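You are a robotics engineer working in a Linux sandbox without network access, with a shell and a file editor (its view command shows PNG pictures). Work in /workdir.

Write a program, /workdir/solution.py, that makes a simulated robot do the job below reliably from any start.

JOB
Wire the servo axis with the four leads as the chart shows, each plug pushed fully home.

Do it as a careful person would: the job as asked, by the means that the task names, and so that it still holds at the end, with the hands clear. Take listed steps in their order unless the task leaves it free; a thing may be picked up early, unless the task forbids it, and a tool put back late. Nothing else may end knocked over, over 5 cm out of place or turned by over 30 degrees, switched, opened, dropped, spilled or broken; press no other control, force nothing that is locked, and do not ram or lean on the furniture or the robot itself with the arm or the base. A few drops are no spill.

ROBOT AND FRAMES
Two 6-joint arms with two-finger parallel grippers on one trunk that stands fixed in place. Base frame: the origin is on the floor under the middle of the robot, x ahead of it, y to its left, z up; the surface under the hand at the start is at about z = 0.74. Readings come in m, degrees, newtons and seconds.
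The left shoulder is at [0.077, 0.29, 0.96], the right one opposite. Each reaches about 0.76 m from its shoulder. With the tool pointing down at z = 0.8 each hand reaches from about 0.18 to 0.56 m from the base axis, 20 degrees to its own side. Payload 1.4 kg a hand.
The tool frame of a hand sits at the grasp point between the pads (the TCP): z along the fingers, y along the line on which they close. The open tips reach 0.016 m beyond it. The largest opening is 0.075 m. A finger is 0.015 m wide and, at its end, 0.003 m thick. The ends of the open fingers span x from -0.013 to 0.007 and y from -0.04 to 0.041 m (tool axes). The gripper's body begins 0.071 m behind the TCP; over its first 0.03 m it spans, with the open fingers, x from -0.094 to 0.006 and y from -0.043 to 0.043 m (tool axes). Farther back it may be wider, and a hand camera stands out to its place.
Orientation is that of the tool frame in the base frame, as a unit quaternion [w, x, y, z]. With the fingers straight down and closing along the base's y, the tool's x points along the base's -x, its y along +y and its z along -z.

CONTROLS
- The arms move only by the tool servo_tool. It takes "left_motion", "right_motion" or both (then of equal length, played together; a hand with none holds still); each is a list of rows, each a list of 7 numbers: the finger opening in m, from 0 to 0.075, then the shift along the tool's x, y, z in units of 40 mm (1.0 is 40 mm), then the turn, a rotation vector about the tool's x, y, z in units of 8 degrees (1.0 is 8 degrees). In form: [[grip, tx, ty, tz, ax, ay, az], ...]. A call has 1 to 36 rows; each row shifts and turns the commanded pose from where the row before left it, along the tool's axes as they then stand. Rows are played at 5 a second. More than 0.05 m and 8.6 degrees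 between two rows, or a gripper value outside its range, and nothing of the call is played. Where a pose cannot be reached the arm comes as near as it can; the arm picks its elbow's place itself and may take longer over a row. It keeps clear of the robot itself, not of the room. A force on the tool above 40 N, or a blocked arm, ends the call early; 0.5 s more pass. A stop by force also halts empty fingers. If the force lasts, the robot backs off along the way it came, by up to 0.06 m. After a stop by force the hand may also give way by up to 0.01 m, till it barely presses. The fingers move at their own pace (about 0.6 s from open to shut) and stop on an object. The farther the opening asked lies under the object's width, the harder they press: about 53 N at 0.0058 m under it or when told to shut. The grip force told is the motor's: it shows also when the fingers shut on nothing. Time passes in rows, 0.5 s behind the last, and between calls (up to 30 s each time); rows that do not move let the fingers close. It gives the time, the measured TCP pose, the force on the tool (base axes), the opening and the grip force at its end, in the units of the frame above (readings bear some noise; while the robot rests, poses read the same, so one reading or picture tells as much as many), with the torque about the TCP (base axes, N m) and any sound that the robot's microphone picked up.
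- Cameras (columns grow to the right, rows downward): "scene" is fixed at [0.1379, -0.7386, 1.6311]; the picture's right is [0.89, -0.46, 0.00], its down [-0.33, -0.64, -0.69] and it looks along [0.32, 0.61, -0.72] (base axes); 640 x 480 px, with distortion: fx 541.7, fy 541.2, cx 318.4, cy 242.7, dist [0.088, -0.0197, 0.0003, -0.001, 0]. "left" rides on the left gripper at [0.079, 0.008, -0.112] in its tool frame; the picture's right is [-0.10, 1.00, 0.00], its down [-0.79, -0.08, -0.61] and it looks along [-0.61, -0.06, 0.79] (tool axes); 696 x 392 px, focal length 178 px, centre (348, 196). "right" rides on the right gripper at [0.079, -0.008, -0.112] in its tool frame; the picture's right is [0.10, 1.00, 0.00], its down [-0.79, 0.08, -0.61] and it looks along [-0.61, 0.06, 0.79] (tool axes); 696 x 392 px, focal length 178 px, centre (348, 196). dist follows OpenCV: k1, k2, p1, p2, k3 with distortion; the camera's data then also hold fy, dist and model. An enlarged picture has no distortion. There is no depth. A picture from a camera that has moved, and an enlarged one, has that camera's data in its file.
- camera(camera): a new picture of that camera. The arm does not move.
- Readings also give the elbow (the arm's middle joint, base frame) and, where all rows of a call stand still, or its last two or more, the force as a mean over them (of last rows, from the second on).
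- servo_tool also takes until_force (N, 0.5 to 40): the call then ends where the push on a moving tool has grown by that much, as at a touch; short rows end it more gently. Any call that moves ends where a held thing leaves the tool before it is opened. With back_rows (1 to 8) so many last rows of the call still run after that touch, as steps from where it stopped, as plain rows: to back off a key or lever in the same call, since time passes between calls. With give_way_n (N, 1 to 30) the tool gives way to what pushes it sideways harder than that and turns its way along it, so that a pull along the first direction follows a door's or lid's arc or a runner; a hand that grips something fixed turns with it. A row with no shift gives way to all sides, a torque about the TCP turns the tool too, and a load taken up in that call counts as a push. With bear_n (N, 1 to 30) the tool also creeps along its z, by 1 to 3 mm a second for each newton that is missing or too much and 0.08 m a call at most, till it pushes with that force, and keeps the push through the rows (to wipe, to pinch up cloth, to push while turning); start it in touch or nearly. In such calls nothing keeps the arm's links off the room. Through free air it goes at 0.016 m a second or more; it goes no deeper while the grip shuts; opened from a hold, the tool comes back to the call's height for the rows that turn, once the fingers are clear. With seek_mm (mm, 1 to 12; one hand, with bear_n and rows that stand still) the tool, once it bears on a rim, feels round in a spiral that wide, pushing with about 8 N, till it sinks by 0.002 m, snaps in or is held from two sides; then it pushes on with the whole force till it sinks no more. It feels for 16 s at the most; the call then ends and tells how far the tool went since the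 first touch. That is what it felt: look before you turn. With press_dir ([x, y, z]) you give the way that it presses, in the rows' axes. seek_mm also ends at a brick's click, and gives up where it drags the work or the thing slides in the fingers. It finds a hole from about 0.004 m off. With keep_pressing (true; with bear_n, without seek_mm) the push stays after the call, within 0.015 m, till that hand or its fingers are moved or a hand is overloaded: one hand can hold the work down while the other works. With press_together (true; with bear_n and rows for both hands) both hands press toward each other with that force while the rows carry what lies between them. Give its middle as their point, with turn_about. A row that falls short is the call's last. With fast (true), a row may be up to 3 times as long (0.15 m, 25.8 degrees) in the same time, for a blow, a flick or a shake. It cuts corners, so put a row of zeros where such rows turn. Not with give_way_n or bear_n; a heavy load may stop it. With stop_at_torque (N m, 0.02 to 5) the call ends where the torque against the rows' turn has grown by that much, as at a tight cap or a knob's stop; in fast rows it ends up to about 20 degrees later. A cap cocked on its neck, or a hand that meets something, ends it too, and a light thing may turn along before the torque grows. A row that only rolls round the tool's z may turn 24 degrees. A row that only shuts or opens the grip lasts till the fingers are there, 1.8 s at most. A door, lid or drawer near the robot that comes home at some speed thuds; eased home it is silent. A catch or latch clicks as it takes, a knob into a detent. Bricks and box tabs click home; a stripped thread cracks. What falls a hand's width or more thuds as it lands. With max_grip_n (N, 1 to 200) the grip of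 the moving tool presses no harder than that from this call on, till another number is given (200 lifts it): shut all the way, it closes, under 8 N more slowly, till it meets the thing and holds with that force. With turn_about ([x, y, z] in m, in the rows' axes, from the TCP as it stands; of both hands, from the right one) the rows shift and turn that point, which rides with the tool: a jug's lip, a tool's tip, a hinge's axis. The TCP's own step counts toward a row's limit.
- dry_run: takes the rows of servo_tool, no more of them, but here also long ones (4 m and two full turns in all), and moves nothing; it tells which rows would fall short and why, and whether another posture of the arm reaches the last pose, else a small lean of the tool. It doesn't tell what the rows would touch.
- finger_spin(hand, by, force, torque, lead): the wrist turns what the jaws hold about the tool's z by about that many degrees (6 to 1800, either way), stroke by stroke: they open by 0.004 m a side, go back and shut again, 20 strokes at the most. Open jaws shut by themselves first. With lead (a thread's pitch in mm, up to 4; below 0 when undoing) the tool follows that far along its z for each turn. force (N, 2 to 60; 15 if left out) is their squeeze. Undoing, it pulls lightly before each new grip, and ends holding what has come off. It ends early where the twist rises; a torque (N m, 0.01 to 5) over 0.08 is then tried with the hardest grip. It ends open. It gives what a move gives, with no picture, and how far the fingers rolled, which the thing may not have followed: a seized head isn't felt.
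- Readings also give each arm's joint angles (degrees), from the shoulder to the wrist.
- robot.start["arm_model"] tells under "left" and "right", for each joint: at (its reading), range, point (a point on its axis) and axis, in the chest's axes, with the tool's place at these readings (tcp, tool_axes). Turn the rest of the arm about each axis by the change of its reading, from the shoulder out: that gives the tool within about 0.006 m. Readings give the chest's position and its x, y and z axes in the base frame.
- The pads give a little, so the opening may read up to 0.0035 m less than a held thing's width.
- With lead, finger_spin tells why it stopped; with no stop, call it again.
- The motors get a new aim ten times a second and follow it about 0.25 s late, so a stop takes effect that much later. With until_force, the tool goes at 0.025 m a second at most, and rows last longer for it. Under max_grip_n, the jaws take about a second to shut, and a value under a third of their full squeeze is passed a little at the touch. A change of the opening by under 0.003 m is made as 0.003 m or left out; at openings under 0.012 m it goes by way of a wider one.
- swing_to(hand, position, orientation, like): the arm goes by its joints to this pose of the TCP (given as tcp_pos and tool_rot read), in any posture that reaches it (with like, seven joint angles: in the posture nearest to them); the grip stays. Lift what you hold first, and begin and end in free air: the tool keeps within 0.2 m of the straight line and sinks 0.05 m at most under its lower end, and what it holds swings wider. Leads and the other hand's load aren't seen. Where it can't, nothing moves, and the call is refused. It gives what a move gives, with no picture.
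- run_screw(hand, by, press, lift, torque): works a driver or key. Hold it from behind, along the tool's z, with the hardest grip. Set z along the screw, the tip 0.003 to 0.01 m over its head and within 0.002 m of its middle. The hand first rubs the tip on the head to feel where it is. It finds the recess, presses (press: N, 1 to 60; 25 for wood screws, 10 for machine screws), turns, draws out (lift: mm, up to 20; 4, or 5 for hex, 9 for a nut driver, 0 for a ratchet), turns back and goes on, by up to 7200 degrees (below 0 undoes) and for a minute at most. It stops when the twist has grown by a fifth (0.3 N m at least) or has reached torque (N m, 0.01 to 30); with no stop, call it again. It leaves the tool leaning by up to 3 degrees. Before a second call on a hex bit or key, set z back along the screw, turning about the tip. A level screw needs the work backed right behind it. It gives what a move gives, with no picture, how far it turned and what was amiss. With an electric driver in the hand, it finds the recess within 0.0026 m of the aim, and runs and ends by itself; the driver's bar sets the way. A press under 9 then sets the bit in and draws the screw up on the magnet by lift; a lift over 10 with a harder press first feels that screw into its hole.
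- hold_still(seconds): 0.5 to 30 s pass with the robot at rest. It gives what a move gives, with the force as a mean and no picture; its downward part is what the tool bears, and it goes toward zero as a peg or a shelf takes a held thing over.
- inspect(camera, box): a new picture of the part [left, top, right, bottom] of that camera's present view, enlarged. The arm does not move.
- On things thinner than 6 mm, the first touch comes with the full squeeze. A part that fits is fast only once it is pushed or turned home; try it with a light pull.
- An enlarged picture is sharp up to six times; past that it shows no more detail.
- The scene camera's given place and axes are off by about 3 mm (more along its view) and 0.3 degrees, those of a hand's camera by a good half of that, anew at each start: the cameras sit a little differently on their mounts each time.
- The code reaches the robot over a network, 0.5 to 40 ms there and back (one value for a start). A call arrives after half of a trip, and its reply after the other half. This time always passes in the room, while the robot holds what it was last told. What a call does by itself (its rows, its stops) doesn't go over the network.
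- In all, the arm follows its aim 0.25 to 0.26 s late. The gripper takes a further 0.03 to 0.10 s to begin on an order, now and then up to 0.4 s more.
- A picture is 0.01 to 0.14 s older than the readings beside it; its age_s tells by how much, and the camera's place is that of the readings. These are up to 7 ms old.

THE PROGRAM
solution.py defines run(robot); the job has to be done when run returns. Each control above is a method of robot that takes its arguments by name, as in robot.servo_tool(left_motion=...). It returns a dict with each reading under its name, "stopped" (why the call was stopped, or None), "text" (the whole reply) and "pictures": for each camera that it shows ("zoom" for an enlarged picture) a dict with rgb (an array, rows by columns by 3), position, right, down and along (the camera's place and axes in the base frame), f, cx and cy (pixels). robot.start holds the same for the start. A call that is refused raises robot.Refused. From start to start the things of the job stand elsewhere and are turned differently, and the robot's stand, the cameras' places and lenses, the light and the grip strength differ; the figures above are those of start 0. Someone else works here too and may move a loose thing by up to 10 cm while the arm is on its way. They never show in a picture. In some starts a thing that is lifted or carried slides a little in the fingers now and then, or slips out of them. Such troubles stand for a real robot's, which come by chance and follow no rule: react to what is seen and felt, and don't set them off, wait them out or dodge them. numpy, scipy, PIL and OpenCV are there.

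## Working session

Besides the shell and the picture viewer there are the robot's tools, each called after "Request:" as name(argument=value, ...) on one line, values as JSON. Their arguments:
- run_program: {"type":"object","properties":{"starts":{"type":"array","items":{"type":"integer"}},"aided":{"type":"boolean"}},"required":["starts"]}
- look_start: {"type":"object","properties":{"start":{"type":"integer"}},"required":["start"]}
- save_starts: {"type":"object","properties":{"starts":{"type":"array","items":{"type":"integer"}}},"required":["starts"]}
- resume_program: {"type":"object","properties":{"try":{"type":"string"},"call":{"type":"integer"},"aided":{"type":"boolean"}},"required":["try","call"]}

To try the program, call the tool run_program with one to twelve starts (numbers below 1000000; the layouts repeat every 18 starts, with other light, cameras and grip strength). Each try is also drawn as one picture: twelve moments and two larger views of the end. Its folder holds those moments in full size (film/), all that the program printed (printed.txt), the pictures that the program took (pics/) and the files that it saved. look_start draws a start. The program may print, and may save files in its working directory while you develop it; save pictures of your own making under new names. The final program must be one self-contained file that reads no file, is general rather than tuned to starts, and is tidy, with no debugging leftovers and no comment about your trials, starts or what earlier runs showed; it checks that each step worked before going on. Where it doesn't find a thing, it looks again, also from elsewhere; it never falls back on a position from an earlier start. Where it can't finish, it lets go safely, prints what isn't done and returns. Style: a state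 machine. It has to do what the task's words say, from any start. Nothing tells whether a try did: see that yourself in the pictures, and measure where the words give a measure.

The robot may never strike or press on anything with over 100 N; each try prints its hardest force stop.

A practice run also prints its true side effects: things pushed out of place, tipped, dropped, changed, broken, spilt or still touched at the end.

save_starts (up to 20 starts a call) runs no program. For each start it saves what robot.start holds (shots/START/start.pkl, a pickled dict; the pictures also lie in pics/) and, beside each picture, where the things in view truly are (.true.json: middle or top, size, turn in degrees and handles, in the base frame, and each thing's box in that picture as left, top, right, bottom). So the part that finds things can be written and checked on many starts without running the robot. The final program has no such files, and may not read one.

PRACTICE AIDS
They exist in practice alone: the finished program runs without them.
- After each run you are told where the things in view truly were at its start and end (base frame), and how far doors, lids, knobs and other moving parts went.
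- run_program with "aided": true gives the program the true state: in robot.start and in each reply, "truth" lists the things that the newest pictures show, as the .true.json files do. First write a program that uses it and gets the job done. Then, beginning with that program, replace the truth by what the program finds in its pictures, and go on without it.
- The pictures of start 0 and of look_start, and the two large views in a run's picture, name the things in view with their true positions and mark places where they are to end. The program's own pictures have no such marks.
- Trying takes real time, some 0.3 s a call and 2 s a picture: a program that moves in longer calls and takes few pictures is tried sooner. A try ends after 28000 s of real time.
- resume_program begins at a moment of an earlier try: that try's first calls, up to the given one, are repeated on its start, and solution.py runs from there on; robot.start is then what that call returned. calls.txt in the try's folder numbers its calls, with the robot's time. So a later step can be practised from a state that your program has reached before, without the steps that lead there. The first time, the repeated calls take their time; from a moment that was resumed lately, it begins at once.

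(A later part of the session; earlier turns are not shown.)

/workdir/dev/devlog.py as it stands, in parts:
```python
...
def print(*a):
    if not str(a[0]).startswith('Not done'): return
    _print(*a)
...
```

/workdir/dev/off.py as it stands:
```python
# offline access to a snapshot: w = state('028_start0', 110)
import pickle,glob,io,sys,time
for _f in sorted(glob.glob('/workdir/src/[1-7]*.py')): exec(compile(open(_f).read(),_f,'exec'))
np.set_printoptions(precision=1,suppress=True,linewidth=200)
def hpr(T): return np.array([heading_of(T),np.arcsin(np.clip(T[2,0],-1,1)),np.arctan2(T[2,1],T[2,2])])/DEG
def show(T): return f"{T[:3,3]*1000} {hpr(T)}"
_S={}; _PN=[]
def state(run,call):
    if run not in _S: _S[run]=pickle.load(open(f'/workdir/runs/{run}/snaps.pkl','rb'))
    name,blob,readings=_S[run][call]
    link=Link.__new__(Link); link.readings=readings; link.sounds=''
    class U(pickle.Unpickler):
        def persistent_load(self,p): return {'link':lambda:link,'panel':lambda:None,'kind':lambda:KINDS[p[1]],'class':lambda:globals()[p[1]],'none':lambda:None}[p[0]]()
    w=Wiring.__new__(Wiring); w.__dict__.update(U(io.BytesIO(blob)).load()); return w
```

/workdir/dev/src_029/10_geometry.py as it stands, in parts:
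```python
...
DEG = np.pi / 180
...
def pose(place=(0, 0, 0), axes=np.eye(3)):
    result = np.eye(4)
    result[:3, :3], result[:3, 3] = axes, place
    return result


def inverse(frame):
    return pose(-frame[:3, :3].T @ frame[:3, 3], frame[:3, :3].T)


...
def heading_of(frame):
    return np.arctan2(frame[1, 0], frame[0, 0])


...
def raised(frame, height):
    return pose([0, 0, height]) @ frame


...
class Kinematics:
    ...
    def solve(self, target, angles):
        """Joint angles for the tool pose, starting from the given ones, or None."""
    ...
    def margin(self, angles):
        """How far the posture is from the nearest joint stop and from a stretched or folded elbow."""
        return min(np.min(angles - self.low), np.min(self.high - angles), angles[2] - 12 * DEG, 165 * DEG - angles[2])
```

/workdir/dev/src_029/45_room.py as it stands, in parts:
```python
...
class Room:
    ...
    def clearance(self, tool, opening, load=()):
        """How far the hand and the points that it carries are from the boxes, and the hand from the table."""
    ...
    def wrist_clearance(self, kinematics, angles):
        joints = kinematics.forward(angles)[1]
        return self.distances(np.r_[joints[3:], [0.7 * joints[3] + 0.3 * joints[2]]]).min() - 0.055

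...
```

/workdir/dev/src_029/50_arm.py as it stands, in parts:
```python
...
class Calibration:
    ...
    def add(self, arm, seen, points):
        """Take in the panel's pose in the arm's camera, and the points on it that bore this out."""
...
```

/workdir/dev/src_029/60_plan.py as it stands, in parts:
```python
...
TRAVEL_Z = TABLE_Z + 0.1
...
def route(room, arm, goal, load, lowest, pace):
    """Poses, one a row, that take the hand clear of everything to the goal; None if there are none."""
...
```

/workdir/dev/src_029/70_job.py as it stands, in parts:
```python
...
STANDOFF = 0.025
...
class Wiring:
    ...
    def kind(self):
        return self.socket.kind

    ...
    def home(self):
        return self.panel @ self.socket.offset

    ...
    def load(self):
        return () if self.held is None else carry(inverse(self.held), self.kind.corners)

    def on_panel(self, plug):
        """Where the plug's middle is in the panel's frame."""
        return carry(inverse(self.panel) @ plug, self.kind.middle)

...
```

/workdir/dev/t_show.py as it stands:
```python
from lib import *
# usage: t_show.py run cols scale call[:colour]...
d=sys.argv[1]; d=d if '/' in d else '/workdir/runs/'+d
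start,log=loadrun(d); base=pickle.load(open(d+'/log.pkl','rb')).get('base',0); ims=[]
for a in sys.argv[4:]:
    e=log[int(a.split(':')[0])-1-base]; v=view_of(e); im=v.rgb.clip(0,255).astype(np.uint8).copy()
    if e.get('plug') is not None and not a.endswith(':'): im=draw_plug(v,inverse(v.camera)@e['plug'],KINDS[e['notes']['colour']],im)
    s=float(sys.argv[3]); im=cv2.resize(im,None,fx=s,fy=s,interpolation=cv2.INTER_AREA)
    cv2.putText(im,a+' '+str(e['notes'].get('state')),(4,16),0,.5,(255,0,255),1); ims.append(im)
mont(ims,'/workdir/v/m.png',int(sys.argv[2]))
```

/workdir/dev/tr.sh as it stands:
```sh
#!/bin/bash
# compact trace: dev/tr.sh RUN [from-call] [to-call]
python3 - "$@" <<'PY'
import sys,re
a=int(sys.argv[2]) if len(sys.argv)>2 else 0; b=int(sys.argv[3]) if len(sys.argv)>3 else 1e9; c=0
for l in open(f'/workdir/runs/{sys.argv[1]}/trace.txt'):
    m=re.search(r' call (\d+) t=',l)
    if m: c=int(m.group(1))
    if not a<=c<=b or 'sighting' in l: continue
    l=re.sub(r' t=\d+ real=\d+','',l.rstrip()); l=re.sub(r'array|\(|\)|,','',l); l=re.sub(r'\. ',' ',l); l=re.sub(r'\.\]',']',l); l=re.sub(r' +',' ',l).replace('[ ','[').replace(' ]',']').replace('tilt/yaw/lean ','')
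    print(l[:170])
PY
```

View /workdir/v/m.png

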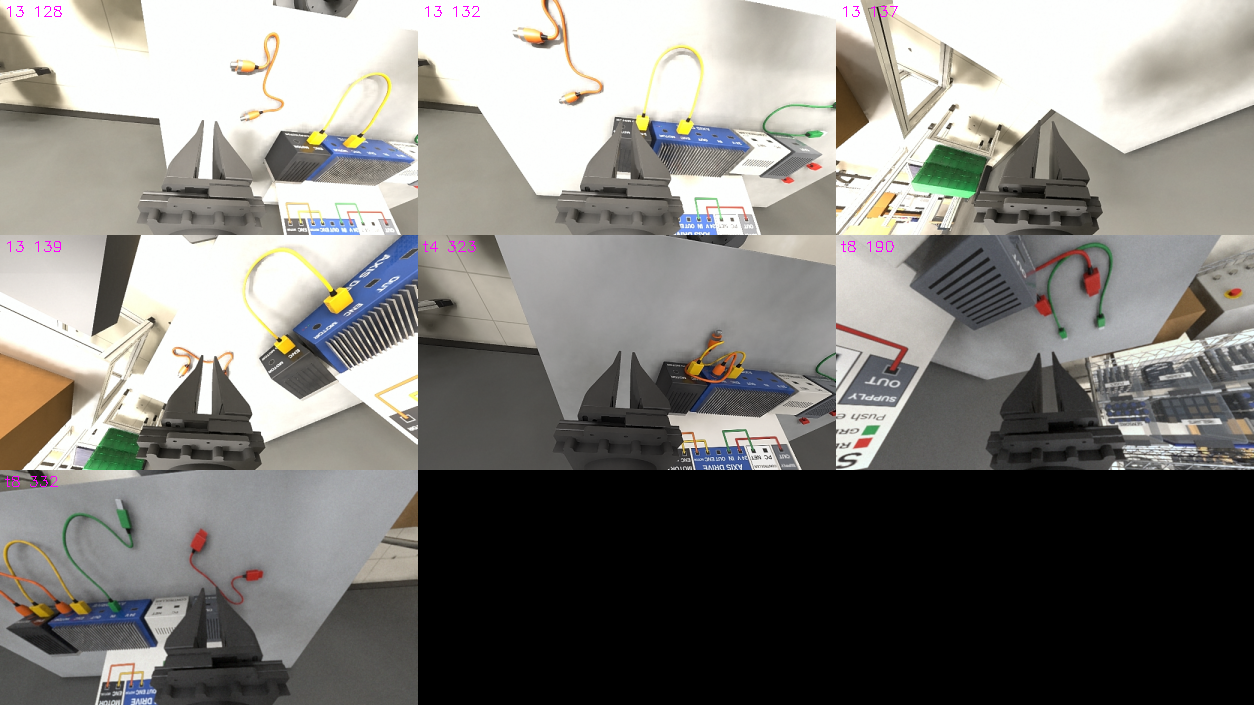

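```bash
cd /workdir/dev; cat > t_stat.py <<'E'
exec(open('off.py').read())
import re
rows={}; sg=[]
for d in sorted(sum((glob.glob(f'/workdir/runs/{a}*') for a in sys.argv[1:]),[])):
    run=d.split('/')[-1]; S=pickle.load(open(d+'/snaps.pkl','rb')); _S[run]=S; seen=set(); ks=list(S)
    for c,(name,_,_) in S.items():
        if name=='reach':
            w=state(run,c)
            if w.socket.twin.done and w.socket.name not in seen:
                seen.add(w.socket.name); p=w.on_panel(w.plug); s=w.arm.sign
                rows.setdefault(w.kind.name,[]).append(f"{run.split('start')[1]}:{p[0]*1000:.0f},{s*(p[1]-w.socket.twin.y)*1000:.0f},{s*heading_of(w.plug)/DEG:.0f}")
    T=open(d+'/trace.txt').read()
    for m in re.finditer(r'SHIFT_GRIP [^\n]*\nGRIP (\S+ \S+)[^\n]*\n +held \d+ \w+ tip \[([^\]]*)\] tilt/yaw/lean \[([^\]]*)\]',T):
        a=m.group(2).split(); sg.append(f"{m.group(1)[-3:]} {float(a[0]):.0f},{float(a[2]):.0f},{float(m.group(3).split()[0]):.0f}")
for k,v in rows.items(): print(k,' '.join(v))
print(' | '.join(sg))
E
python3 t_stat.py 029; python3 t_show.py 029_start13 4 0.45 129: 130: 133: 134: 2>&1 | tail -1
```

```text
yellow 0:-117,190,71 10:-113,192,59 11:-142,196,70 12:-154,198,74 13:-144,202,74 2:-122,189,60 4:-260,154,156 5:-121,194,61 6:-140,187,69 7:-154,199,73 8:-171,196,81 9:-114,201,66
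orange 0:-123,198,87 10:-137,163,58 11:-66,147,43 12:-139,176,65 2:-104,108,58 4:-77,26,170 5:-123,171,63 6:-111,171,94 7:-146,193,72 8:-115,173,83 9:-137,173,66
green 0:-144,199,71 10:-166,199,79 11:-151,197,73 12:-141,207,73 13:-115,206,68 2:-105,213,80 4:-153,202,74 5:-160,192,76 6:-175,198,80 7:-144,200,73 8:-184,91,170 9:-174,199,80
red 0:-98,88,37 10:-160,188,74 11:-158,188,73 12:-127,179,76 13:-157,191,73 2:-155,196,78 4:-155,199,74 5:-56,186,87 6:-156,191,71 7:-105,186,85 8:-128,114,51 9:-163,189,73
ENC -20,-3,48 | TOR -20,-8,42 | TOR -22,-8,48 | TOR -22,-9,52 | NET -18,-1,47 | NET -22,-3,47 | ENC -23,-4,45 | TOR -12,-7,46 | NET -18,-3,45 | OUT -23,-6,40 | NET -18,-2,46 | OUT -19,-4,42 | ENC -22,-2,46 |  IN -8,-3,44 |  IN -16,-1,46 | NET -20,-1,46 | OUT -20,-3,41 | TOR -18,-5,46 |  IN -8,-2,46 |  IN -10,-3,46 |  IN -20,-3,44 | TOR -10,-8,42 |  IN -18,-3,46 | NET -20,-3,46 | ENC -20,-4,45 | TOR -18,-6,46 | TOR -22,-7,44 | TOR -19,-6,46 | NET -20,-3,46 |  24 -18,-3,46 |  24 -10,-4,46 |  IN -20,-2,46 | NET -16,-1,46 | OUT -22,-6,39 | ENC -20,-2,47 | ENC -27,2,39 | NET -22,-3,46 | OUT -11,-4,45 | OUT -14,-3,46 |  IN -8,-4,51 |  IN -19,-2,44 | NET -18,-1,46
```

View /workdir/v/m.png

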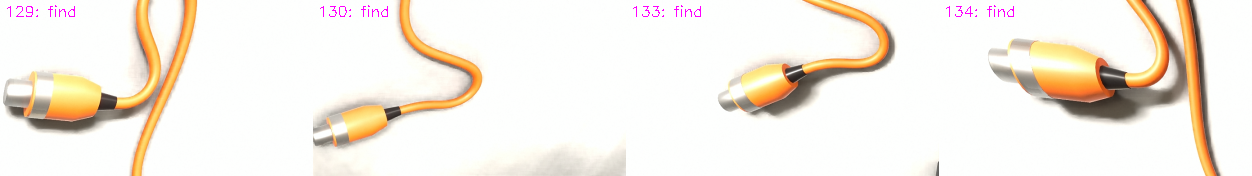

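```bash
cd /workdir/dev; ./tr.sh 029_start13 143 199 | grep -E "no go|      !|^ !|^(PUT|LET|FIND|DRAG)" | uniq | cut -c1-120 | head -12; cat > t_tmp.py <<'E'
exec(open('off.py').read())
S=pickle.load(open('/workdir/runs/029_start13/snaps.pkl','rb'))
for c in [c for c in S if 140<c<200]:
    w=state('029_start13',c); a=w.arms[1]; print(c,S[c][0],show(a.aim),a.posture/DEG,a.angles/DEG)
for run in ('029_start4','029_start6'):
    S=pickle.load(open(f'/workdir/runs/{run}/snaps.pkl','rb')); c=[c for c in S if S[c][0]=='carry_over'][0]; w=state(run,c)
    goal=w.home@pose([-w.kind.nose-STANDOFF,0,0])@w.held
    P=route(w.room,w.arm,goal,w.load,TRAVEL_Z-.02,.02); print(run,c,len(P))
    print(' '.join(f"{((p@inverse(w.held))[:3,3]*1000).round().astype(int)}{heading_of(p@inverse(w.held))/DEG:.0f}" for p in P[::4]))
E
python3 t_tmp.py
```

```text
DRAG drive MOTOR call 145
LET_GO drive MOTOR call 151
FIND drive MOTOR call 153
PUT_DOWN drive MOTOR call 195
LET_GO drive MOTOR call 197
FIND drive MOTOR call 199
 no go [486 -403.8 909.3] [110 -15 180]
 no go [505.2 -401.6 909.3] [85 -15 180]
 no go [469.6 -414 909.3] [135 -15 180]
 no go [500.9 -446.9 915.1] [60 0 180]
 no go [459 -430.2 909.3] [160 -15 180]
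 no go [456.6 -453.2 909.3] [-170 -15 180]
145 drag [ 612.3 -487.8  864.5] [ 150.1  -45.  -179.9] [-16.3  46.   75.8  14.1  98.6  13. ] [-16.1  45.8  75.8  14.2  98.8  12.7]
151 let_go [243.7 176.7 754.9] [-14.3 -25.  179.6] [ 66.4  72.   40.3  72.3  64.3 -97.7] [ 66.1  72.1  39.2  73.3  64.3 -98.2]
153 find [243.7 176.7 789.9] [-14.3 -25.  179.6] [ 66.3  69.8  36.8  78.1  64.3 -97.7] [ 66.1  70.   37.5  77.6  64.5 -97.9]
187 reach [ 612.2 -487.9  864.3] [ 150.1  -45.  -180. ] [-16.3  46.   75.8  14.1  98.6  13. ] [-16.3  46.   75.7  14.4  98.4  12.6]
192 grip [ 423.5 -436.8  756.5] [115.5 -47.4 179.7] [ -9.   33.  130.6 -15.8 126.2  47.4] [ -8.9  33.3 130.4 -15.9 126.5  47.2]
195 put_down [ 423.6 -436.8  791.5] [115.5 -47.4 179.7] [ -9.1  25.9 129.9  -8.1 126.2  47.3] [ -9.   26.6 130.   -8.  126.2  47.3]
197 let_go [ 305.3 -486.1  757.1] [118.9 -47.  180. ] [-27.6  23.2 157.4 -42.6 112.9  27.3] [-27.7  23.6 157.5 -43.  112.7  27.4]
199 find [ 305.3 -486.1  792.1] [118.9 -47.  180. ] [-27.6  11.1 156.6 -29.7 112.9  27.3] [-27.8  11.6 156.8 -30.1 112.6  27.3]
029_start4 45 25
[ 399 -524  797]-102 [ 404 -487  812]-91 [ 414 -409  812]-70 [ 422 -326  812]-49 [ 427 -241  811]-28 [ 429 -153  811]-6 [ 428 -131  785]-1
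029_start6 44 29
[ 418 -531  799]-109 [ 418 -531  851]-109 [ 425 -455  851]-86 [ 432 -375  851]-64 [ 437 -290  851]-41 [ 438 -202  851]-19 [ 436 -135  851]-2 [ 436 -135  785]-2
```

```bash
cd /workdir/dev; cat > t_tmp.py <<'E'
exec(open('off.py').read())
w=state('029_start13',199); a=w.arm; k=a.kinematics; a.opening=.013
print('span',a.span)
for h in (0,.02,.05,.09,.13,.19):
    T=raised(a.aim,h); q=k.solve(T,a.posture); print(h,round(w.room.clearance(T,a.span)*1000,1),None if q is None else (q/DEG,round(k.margin(q)/DEG,1),round(w.room.wrist_clearance(k,q)*1000)))
out={}
for d in sorted(glob.glob('/workdir/runs/029*')):
    run=d.split('/')[-1]; S=pickle.load(open(d+'/snaps.pkl','rb')); _S[run]=S; last=None; seen=set()
    for c,(name,_,_) in S.items():
        if name=='carry_over':
            w=state(run,c)
            if not w.socket.twin.done:
                P=route(w.room,w.arm,w.home@pose([-w.kind.nose-STANDOFF,0,0])@w.held,w.load,TRAVEL_Z-.02,.02); last=P and (round(max(p[2,3] for p in P)*1000),round(math.dist(P[0][:2,3],P[-1][:2,3])*1000))
        if name=='reach':
            w=state(run,c)
            if w.socket.twin.done and w.socket.name not in seen:
                seen.add(w.socket.name); p=w.on_panel(w.plug); out.setdefault(last and last[0],[]).append(f"{w.kind.name[0]}{last and last[1]}:{p[0]*1000:.0f},{w.arm.sign*heading_of(w.plug)/DEG:.0f}")
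for k_,v in out.items(): print(k_,' '.join(v))
E
python3 t_tmp.py
```

```text
span 0.04
0 77.9 (array([-32.1,   1.9, 110.7,  55.5,  91.5,  13.9]), np.float64(32.5), 58)
0.02 77.9 (array([-32.1,   1.3, 106.7,  60.1,  91.5,  14. ]), np.float64(27.9), 57)
0.05 77.9 (array([-32. ,   1.2, 100. ,  66.9,  91.6,  14. ]), np.float64(21.1), 57)
0.09 77.9 (array([-31.9,   2.2,  89.8,  76.1,  91.6,  14.1]), np.float64(11.9), 59)
0.13 77.9 (array([-31.8,   4.8,  77.6,  85.7,  91.6,  14.2]), np.float64(2.3), 62)
0.19 77.9 None
820 y122:-117,71 o211:-123,87 g383:-144,71 r340:-98,37 y231:-113,59 g318:-166,79 y120:-142,70 o153:-66,43 g404:-151,73 y311:-154,74 g353:-141,73 y105:-144,74 g122:-115,68 y203:-122,60 g104:-105,80 y364:-260,156 o162:-77,170 g129:-153,74 r321:-155,74 y131:-121,61 o130:-123,63 g463:-160,76 r154:-56,87 g127:-175,80 y121:-154,73 o202:-146,72 g297:-144,73 r279:-105,85 y337:-171,81 g69:-184,170 r270:-128,51 y186:-114,66 g129:-174,80
860 o257:-137,58 r335:-160,74 r322:-158,73 o207:-139,65 r301:-127,76 r344:-157,73 r298:-155,78 y369:-140,69 o188:-111,94 r325:-156,71 o185:-115,83 o219:-137,66 r343:-163,73
823 o159:-104,58
```

```bash
cd /workdir/dev; cat > t_tmp.py <<'E'
exec(open('off.py').read())
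w=state('029_start13',199); a=w.arms[1]; k=a.kinematics; a.opening=.013
print('span',a.span)
for h in (0,.02,.05,.09,.13,.19):
    T=raised(a.aim,h); q=k.solve(T,a.posture); print(h,round(w.room.clearance(T,a.span)*1000,1),None if q is None else (q/DEG,round(k.margin(q)/DEG,1),round(w.room.wrist_clearance(k,q)*1000)))
E
python3 t_tmp.py; ./tr.sh 029_start4 65 140 | grep -E "^ (held|grasp|plug|SETB)" | sed -E 's/ true \[\[/ T[[/; s/ w 0\.0/ w/; s/False/F/g; s/True/T/g' | cut -c1-80 | head -24
```

```text
span 0.038
0 46.2 (array([-27.6,  11.1, 156.6, -29.7, 112.9,  27.3]), np.float64(8.4), 13)
0.02 49.3 (array([-27.6,   4.9, 155.4, -22.2, 112.9,  27.3]), np.float64(9.6), 6)
0.05 49.3 (array([-27.6,  -3.1, 152.6, -11.5, 112.9,  27.3]), np.float64(12.4), -4)
0.09 52.5 (array([-27.6, -11.2, 147.5,   1.8, 113. ,  27.3]), np.float64(17.5), -14)
0.13 71.7 (array([-27.5, -16.4, 141. ,  13.5, 113. ,  27.3]), np.float64(24.0), -20)
0.19 79.3 (array([-27.5, -20. , 129.3,  28.8, 113. ,  27.4]), np.float64(35.7), -24)
 plug 68 None T[[463 -122 785] 0.0 90]
 plug 81 [195.4 -282.5 736.2] [-155.7 -8.2 -24.5] T[[213 -280 737] 29.0 81]
 grasp -20 12 14 T 18 F T[[213 -280 737] 29.0 81 [463 -122 785] 0.0 90]
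 plug 83 [192.2 -284 739.6] [-156.4 -9.8 -21] T[[213 -280 737] 29.0 81]
 SETBACK the fingers did not get down
 plug 90 None T[[463 -122 785] 0.0 90]
 plug 93 None T[[463 -122 785] 0.0 90]
 plug 104 [195.2 -282.6 736.5] [-155.9 -8.4 -24.7] T[[213 -280 737] 29.0 81]
 grasp -20 0 28 T 18 F T[[213 -280 737] 29.0 81 [463 -122 785] 0.0 90]
 plug 106 [192.2 -285.5 739] [-156 -9.5 -22.3] T[[213 -280 737] 29.0 81]
 plug 108 [192.1 -284.1 740.1] [-156.1 -8.8 -22.4] T[[213 -280 737] 29.0 81]
 SETBACK the fingers did not get down
 plug 115 None T[[463 -122 785] 0.0 90]
 plug 118 None T[[463 -122 785] 0.0 90]
 plug 129 [195.1 -282.8 736.7] [-155.9 -8.3 -24.6] T[[213 -280 737] 29.0 81]
 grasp -20 0 28 T 18 F T[[213 -280 737] 29.0 81 [463 -122 785] 0.0 90]
 plug 131 [192.4 -285.7 738.7] [-156 -9.2 -22.4] T[[213 -280 737] 29.0 81]
 plug 133 [192.3 -285.1 739.6] [-155.2 -7.7 -22.3] T[[213 -280 737] 29.0 81]
 SETBACK the fingers did not get down
 plug 140 None T[[463 -122 785] 0.0 90]
 plug 153 [194.5 -282 736.4] [-156.9 -8.2 -24.4] T[[212 -280 737] 28.0 81]
 SETBACK no plug to take hold of
 grasp None None T[[212 -280 737] 28.0 81 [463 -122 785] 0.0 90]
```

```bash
cd /workdir/dev; ./tr.sh 029_start4 321 330 | grep -E "^ (grasp|plug)" | cut -c1-90 | head -4; ./tr.sh 029_start5 293 400 | grep -E "^ (held|grasp|mouth|SETB)" | sed -E 's/ true \[\[.*//; s/ w 0\.0/ w/; s/False/F/g; s/True/T/g' | cut -c1-100 | head -16; python3 t_show.py 029_start4 3 0.55 324 325 327:  2>&1 | tail -1
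```

```text
 plug 324 [378.2 -200.7 754.3] [-170.2 7.3 0.4] true [[394 -191 751] -167.0 96]
 grasp 46 0 0 True 18 False true [[394 -191 751] -167.0 96 [464 -165 785] -1.0 89]
 plug 326 None true [[394 -192 751] -165.0 96]
 plug 329 [378.2 -201.7 753.9] [-168.4 7.4 -0.8] true [[394 -192 751] -165.0 96]
 grasp 10 0 0 T 18 F
 held 305 T tip [-13 0.2 -6.4] [-10 -1 -1.3] w211 0.8
 grasp 10 0 0 T 18 F
 held 320 T tip [-12.9 -0.2 -7.5] [-9 -0 -0] w211 0.74
 grasp -20 0 0 F 18 F
 held 337 T tip [-14.2 0.4 -3.9] [-23 0 -0] w211 0.77
 held 347 T tip [-18.5 0 -2.9] [46 -0 0] w211 0.35
 held 349 T tip [-18.5 0 -2.9] [46 -0 0] w211 0.32
 mouth 350 [-25.4 1.5 -3.2] [0.2 -0.2 0.3] F [-1.3 0.5 0] true [412 108 799] -179 91 [391 110 783] 1
 mouth 352 [24.9 -2.8 29.7] [2.1 6.1 -2] F [-2.4 1.2 -0.1] true [462 103 828] -177 96 [442 104 809] 
 SETBACK the panel is not where it was seen
 held 355 T tip [-18.5 0 -2.9] [46 -0 0] w211 0.26
 mouth 356 [-23.1 1.3 -3.8] [0.2 -1.5 0.3] F [0.2 -0.1 -0.7] true [415 108 799] -179 90 [393 110 783
 mouth 358 [24.9 -2.8 31.3] [2 6.2 -1.8] F [-2.1 1 -1.3] true [462 103 830] -177 97 [442 104 811] 16
 SETBACK the panel is not where it was seen
 held 361 T tip [-18.5 0 -2.9] [46 -0 0] w211 0.27
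KeyError: 'pic'
```

View /workdir/v/m.png

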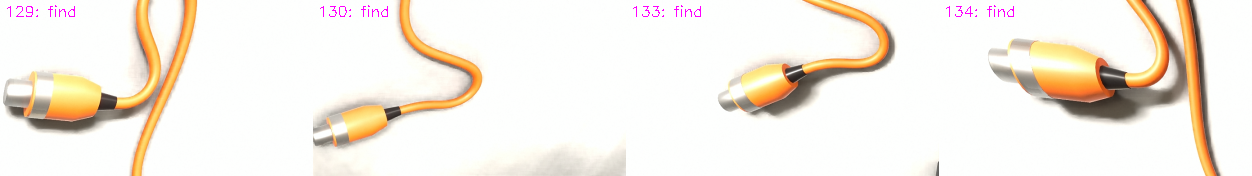

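```bash
cd /workdir; ls; wc -l src/*.py; cat dev/build.sh; cat dev/p1.py; cat src/10_geometry.py src/20_view.py
```

```text
dev
pics
runs
shots
solution.py
src
start0
v
  158 src/10_geometry.py
   67 src/20_view.py
  183 src/30_panel.py
  348 src/40_plug.py
   46 src/42_chart.py
   59 src/45_room.py
  170 src/50_arm.py
  124 src/60_plan.py
  630 src/70_job.py
 1785 total
#!/bin/bash
# usage: dev/build.sh  (final)   |   dev/build.sh dev [patch.py]  (with logging)
cd /workdir
if [ -n "$1" ]; then shift; cat src/[0-9]*.py dev/devlog.py "$@" > solution.py; else cat src/[0-9]*.py > solution.py; fi
python3 -m py_compile solution.py && rm -rf __pycache__
SETBACKS = 8
import math
from types import SimpleNamespace

import cv2
import numpy as np
from PIL import Image, ImageDraw, ImageFont
from scipy.optimize import least_squares
from scipy.spatial import ConvexHull
from scipy.spatial.distance import cdist
from scipy.spatial.transform import Rotation

MM = 0.001
DEG = np.pi / 180
TABLE_Z = 0.74


# ---------------------------------------------------------------- geometry

def turn(vector):
    return cv2.Rodrigues(np.asarray(vector, float))[0]


def turn_vector(matrix):
    return Rotation.from_matrix(matrix[:3, :3]).as_rotvec()


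def pose(place=(0, 0, 0), axes=np.eye(3)):
    result = np.eye(4)
    result[:3, :3], result[:3, 3] = axes, place
    return result


def inverse(frame):
    return pose(-frame[:3, :3].T @ frame[:3, 3], frame[:3, :3].T)


def rigid(frame):
    """The pose without the rounding errors that repeated products leave in its axes."""
    return pose(frame[:3, 3], turn(turn_vector(frame)))


def carry(frame, points):
    return np.asarray(points, float) @ frame[:3, :3].T + frame[:3, 3]


def level(heading, pitch=0.0, roll=0.0):
    """Axes with x along the heading, raised by pitch and rolled about itself."""
    return turn([0, 0, heading]) @ turn([0, -pitch, 0]) @ turn([roll, 0, 0])


def heading_of(frame):
    return np.arctan2(frame[1, 0], frame[0, 0])


def wrap(angle):
    return (angle + np.pi) % (2 * np.pi) - np.pi


def tool_axes(heading, tilt=0.0, lean=0.0):
    """Fingers down, tilted toward the heading and leaning sideways; the camera is behind them."""
    return level(heading, 0, lean) @ turn([0, -tilt, 0]) @ np.diag([-1.0, 1.0, -1.0])


def gap(first, second):
    """Distance and angle between two poses."""
    return (np.linalg.norm(first[:3, 3] - second[:3, 3]),
            np.linalg.norm(turn_vector(first[:3, :3].T @ second[:3, :3])))


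def blend(first, second, share):
    spin = turn_vector(first[:3, :3].T @ second[:3, :3])
    return pose(first[:3, 3] + share * (second[:3, 3] - first[:3, 3]), first[:3, :3] @ turn(share * spin))


def raised(frame, height):
    return pose([0, 0, height]) @ frame


def grid(*ranges):
    """Every combination of the ranges' values, one a row."""
    return np.stack(np.meshgrid(*ranges), -1).reshape(-1, len(ranges))


def line(origin, *waypoints, pace):
    """Poses along straight lines through the waypoints, at most pace metres apart."""
    poses = []
    for target in waypoints:
        distance, angle = gap(origin, target)
        count = max(1, int(np.ceil(max(distance / pace, angle / min(7.5 * DEG, 5 * pace)))))
        poses += [blend(origin, target, (i + 1) / count) for i in range(count)]
        origin = target
    return poses


class Kinematics:
    """Forward and inverse kinematics of one arm. Joint angles are as the motors read them."""

    STIFFNESS = np.array([80, 80, 80, 10.5, 9, 10])

    def __init__(self, model, chest):
        self.used = [i for i, (low, high) in enumerate(model["range"]) if high > low]
        self.zero = np.radians(model["at"])[self.used]
        self.low, self.high = np.radians(model["range"])[self.used].T
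        self.points = carry(chest, model["point"])[self.used]
        axes = np.array(model["axis"])[self.used] @ chest[:3, :3].T
        self.axes = axes / np.linalg.norm(axes, axis=1, keepdims=True)
        tool = Rotation.from_matrix(np.array(model["tool_axes"]).T).as_matrix()
        self.tool = chest @ pose(model["tcp"], tool)
        self.offsets, self.footing = np.zeros(len(self.used)), np.eye(4)

    def chain(self, angles, frame):
        points, axes = [], []
        for point, axis, change in zip(self.points, self.axes, angles - self.zero):
            points.append(frame[:3, :3] @ point + frame[:3, 3])
            axes.append(frame[:3, :3] @ axis)
            spin = turn(axis * change)
            frame = frame @ pose(point - spin @ point, spin)
        return frame @ self.tool, np.array(points), np.array(axes)

    def forward(self, angles):
        """The tool's true pose, and each joint's point and axis."""
        return self.chain(angles + self.offsets, self.footing)

    def shift(self, angles, change):
        """The motion of the tool that goes with that change of the joints."""
        return self.forward(angles + change)[0] @ inverse(self.forward(angles)[0])

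    def misreading(self, angles):
        """What turns a true pose of the tool into the one that the motors read."""
        return self.chain(angles, np.eye(4))[0] @ inverse(self.forward(angles)[0])

    def lead(self, angles, force, at):
        """How far the soft joints must be aimed ahead to press with that force at that point."""
        _, points, axes = self.forward(angles)
        return np.sum(axes * np.cross(at - points, force), axis=1) / self.STIFFNESS

    def solve(self, target, angles):
        """Joint angles for the tool pose, starting from the given ones, or None."""
        for _ in range(30):
            tool, points, axes = self.forward(angles)
            error = np.r_[target[:3, 3] - tool[:3, 3],
                          0.2 * cv2.Rodrigues(target[:3, :3] @ tool[:3, :3].T)[0].ravel()]
            if np.linalg.norm(error) < 0.3 * MM:
                return angles
            jacobian = np.c_[np.cross(axes, tool[:3, 3] - points), 0.2 * axes].T
            step = np.linalg.solve(jacobian.T @ jacobian + 1e-4 * np.eye(len(angles)), jacobian.T @ error)
            angles = np.clip(angles + step * min(1.0, 0.4 / np.abs(step).max()), self.low, self.high)
        return None

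    def posture(self, target):
        """Joint angles for the tool pose, wherever the arm stands now, or None."""
        bearing, known = (np.arctan2(*(point - self.points[0])[1::-1]) for point in (target[:3, 3], self.points[3]))
        base = self.zero[0] + self.axes[0, 2] * wrap(bearing - known)
        return self.solve(target, np.r_[base, np.radians([30, 90, 50, 90, 0])])

    def margin(self, angles):
        """How far the posture is from the nearest joint stop and from a stretched or folded elbow."""
        return min(np.min(angles - self.low), np.min(self.high - angles), angles[2] - 12 * DEG, 165 * DEG - angles[2])


# ---------------------------------------------------------------- pictures and pose fitting

class View:
    """One undistorted picture. Poses of things in it are given in the camera's frame."""

    def __init__(self, picture, balance=np.ones(3)):
        self.rgb = picture["rgb"].astype(np.float32) * balance.astype(np.float32)
        self.f = picture["f"]
        self.centre = np.array([picture["cx"], picture["cy"]]) - 0.5
        self.size = np.array(self.rgb.shape[1::-1])
        axes = np.c_[picture["right"], picture["down"], picture["along"]]
        self.camera = pose(picture["position"], Rotation.from_matrix(axes).as_matrix())
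        self.grey = cv2.cvtColor(self.rgb, cv2.COLOR_RGB2GRAY)

    def pixels(self, frame, points):
        seen = carry(frame, points)
        return self.f * seen[..., :2] / np.maximum(seen[..., 2:], 0.01) + self.centre

    def holds(self, pixels, border=0):
        return np.all((pixels >= border) & (pixels <= self.size - 1 - border), axis=-1)

    def ray(self, pixel):
        flat = (np.asarray(pixel) - self.centre) / self.f
        return np.concatenate([flat, np.ones_like(flat[..., :1])], axis=-1)

    def on_level(self, pixels, height):
        """Where the pixels' rays meet the level plane at that height, in the base frame."""
        rays = self.ray(pixels) @ self.camera[:3, :3].T
        return self.camera[:3, 3] + rays * (height - self.camera[2, 3]) / np.minimum(rays[..., 2:], -0.02)


def sample(image, pixels):
    pixels = pixels.astype(np.float32)
    return cv2.remap(image, pixels[..., 0], pixels[..., 1], cv2.INTER_LINEAR, borderMode=cv2.BORDER_REPLICATE)


def peak_shift(before, at, after):
    """Where the parabola through three values peaks, from the middle one."""
    return np.clip(0.5 * (before - after) / np.minimum(before + after - 2 * at, -1e-9), -0.5, 0.5)


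def fit_pose(view, frame, points, targets, normals, weights, scale, prior):
    """Move the frame till its points meet the targets along the normals; outliers count little.

    prior is (pose, six standard deviations along and about that pose's axes). Gives the frame
    and the points' misses in pixels.
    """
    expected, spread = rigid(prior[0]), prior[1]
    offset = inverse(expected) @ frame
    drift = np.r_[offset[:3, 3], turn_vector(offset)]
    for _ in range(8):
        seen = carry(frame, points)
        miss = np.sum(normals * (view.pixels(frame, points) - targets), axis=1)
        slope = np.c_[normals, -np.sum(normals * seen[:, :2], axis=1) / seen[:, 2]]
        slope = slope * (view.f / seen[:, 2:]) @ expected[:3, :3]
        jacobian = np.c_[slope, np.cross(points @ turn(drift[3:]).T, slope)]
        trust = weights / (scale ** 2 + miss ** 2) / (1 + (miss / (3 * scale)) ** 2)
        drift -= np.linalg.solve(jacobian.T @ (jacobian * trust[:, None]) + np.diag(spread ** -2.0),
                                 jacobian.T @ (trust * miss) + drift / spread ** 2)
        frame = expected @ pose(drift[:3], turn(drift[3:]))
    return frame, np.sum(normals * (view.pixels(frame, points) - targets), axis=1)


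def spread_of(millimetres, degrees):
    return np.r_[np.broadcast_to(millimetres, 3) * MM, np.broadcast_to(degrees, 3) * DEG]
```

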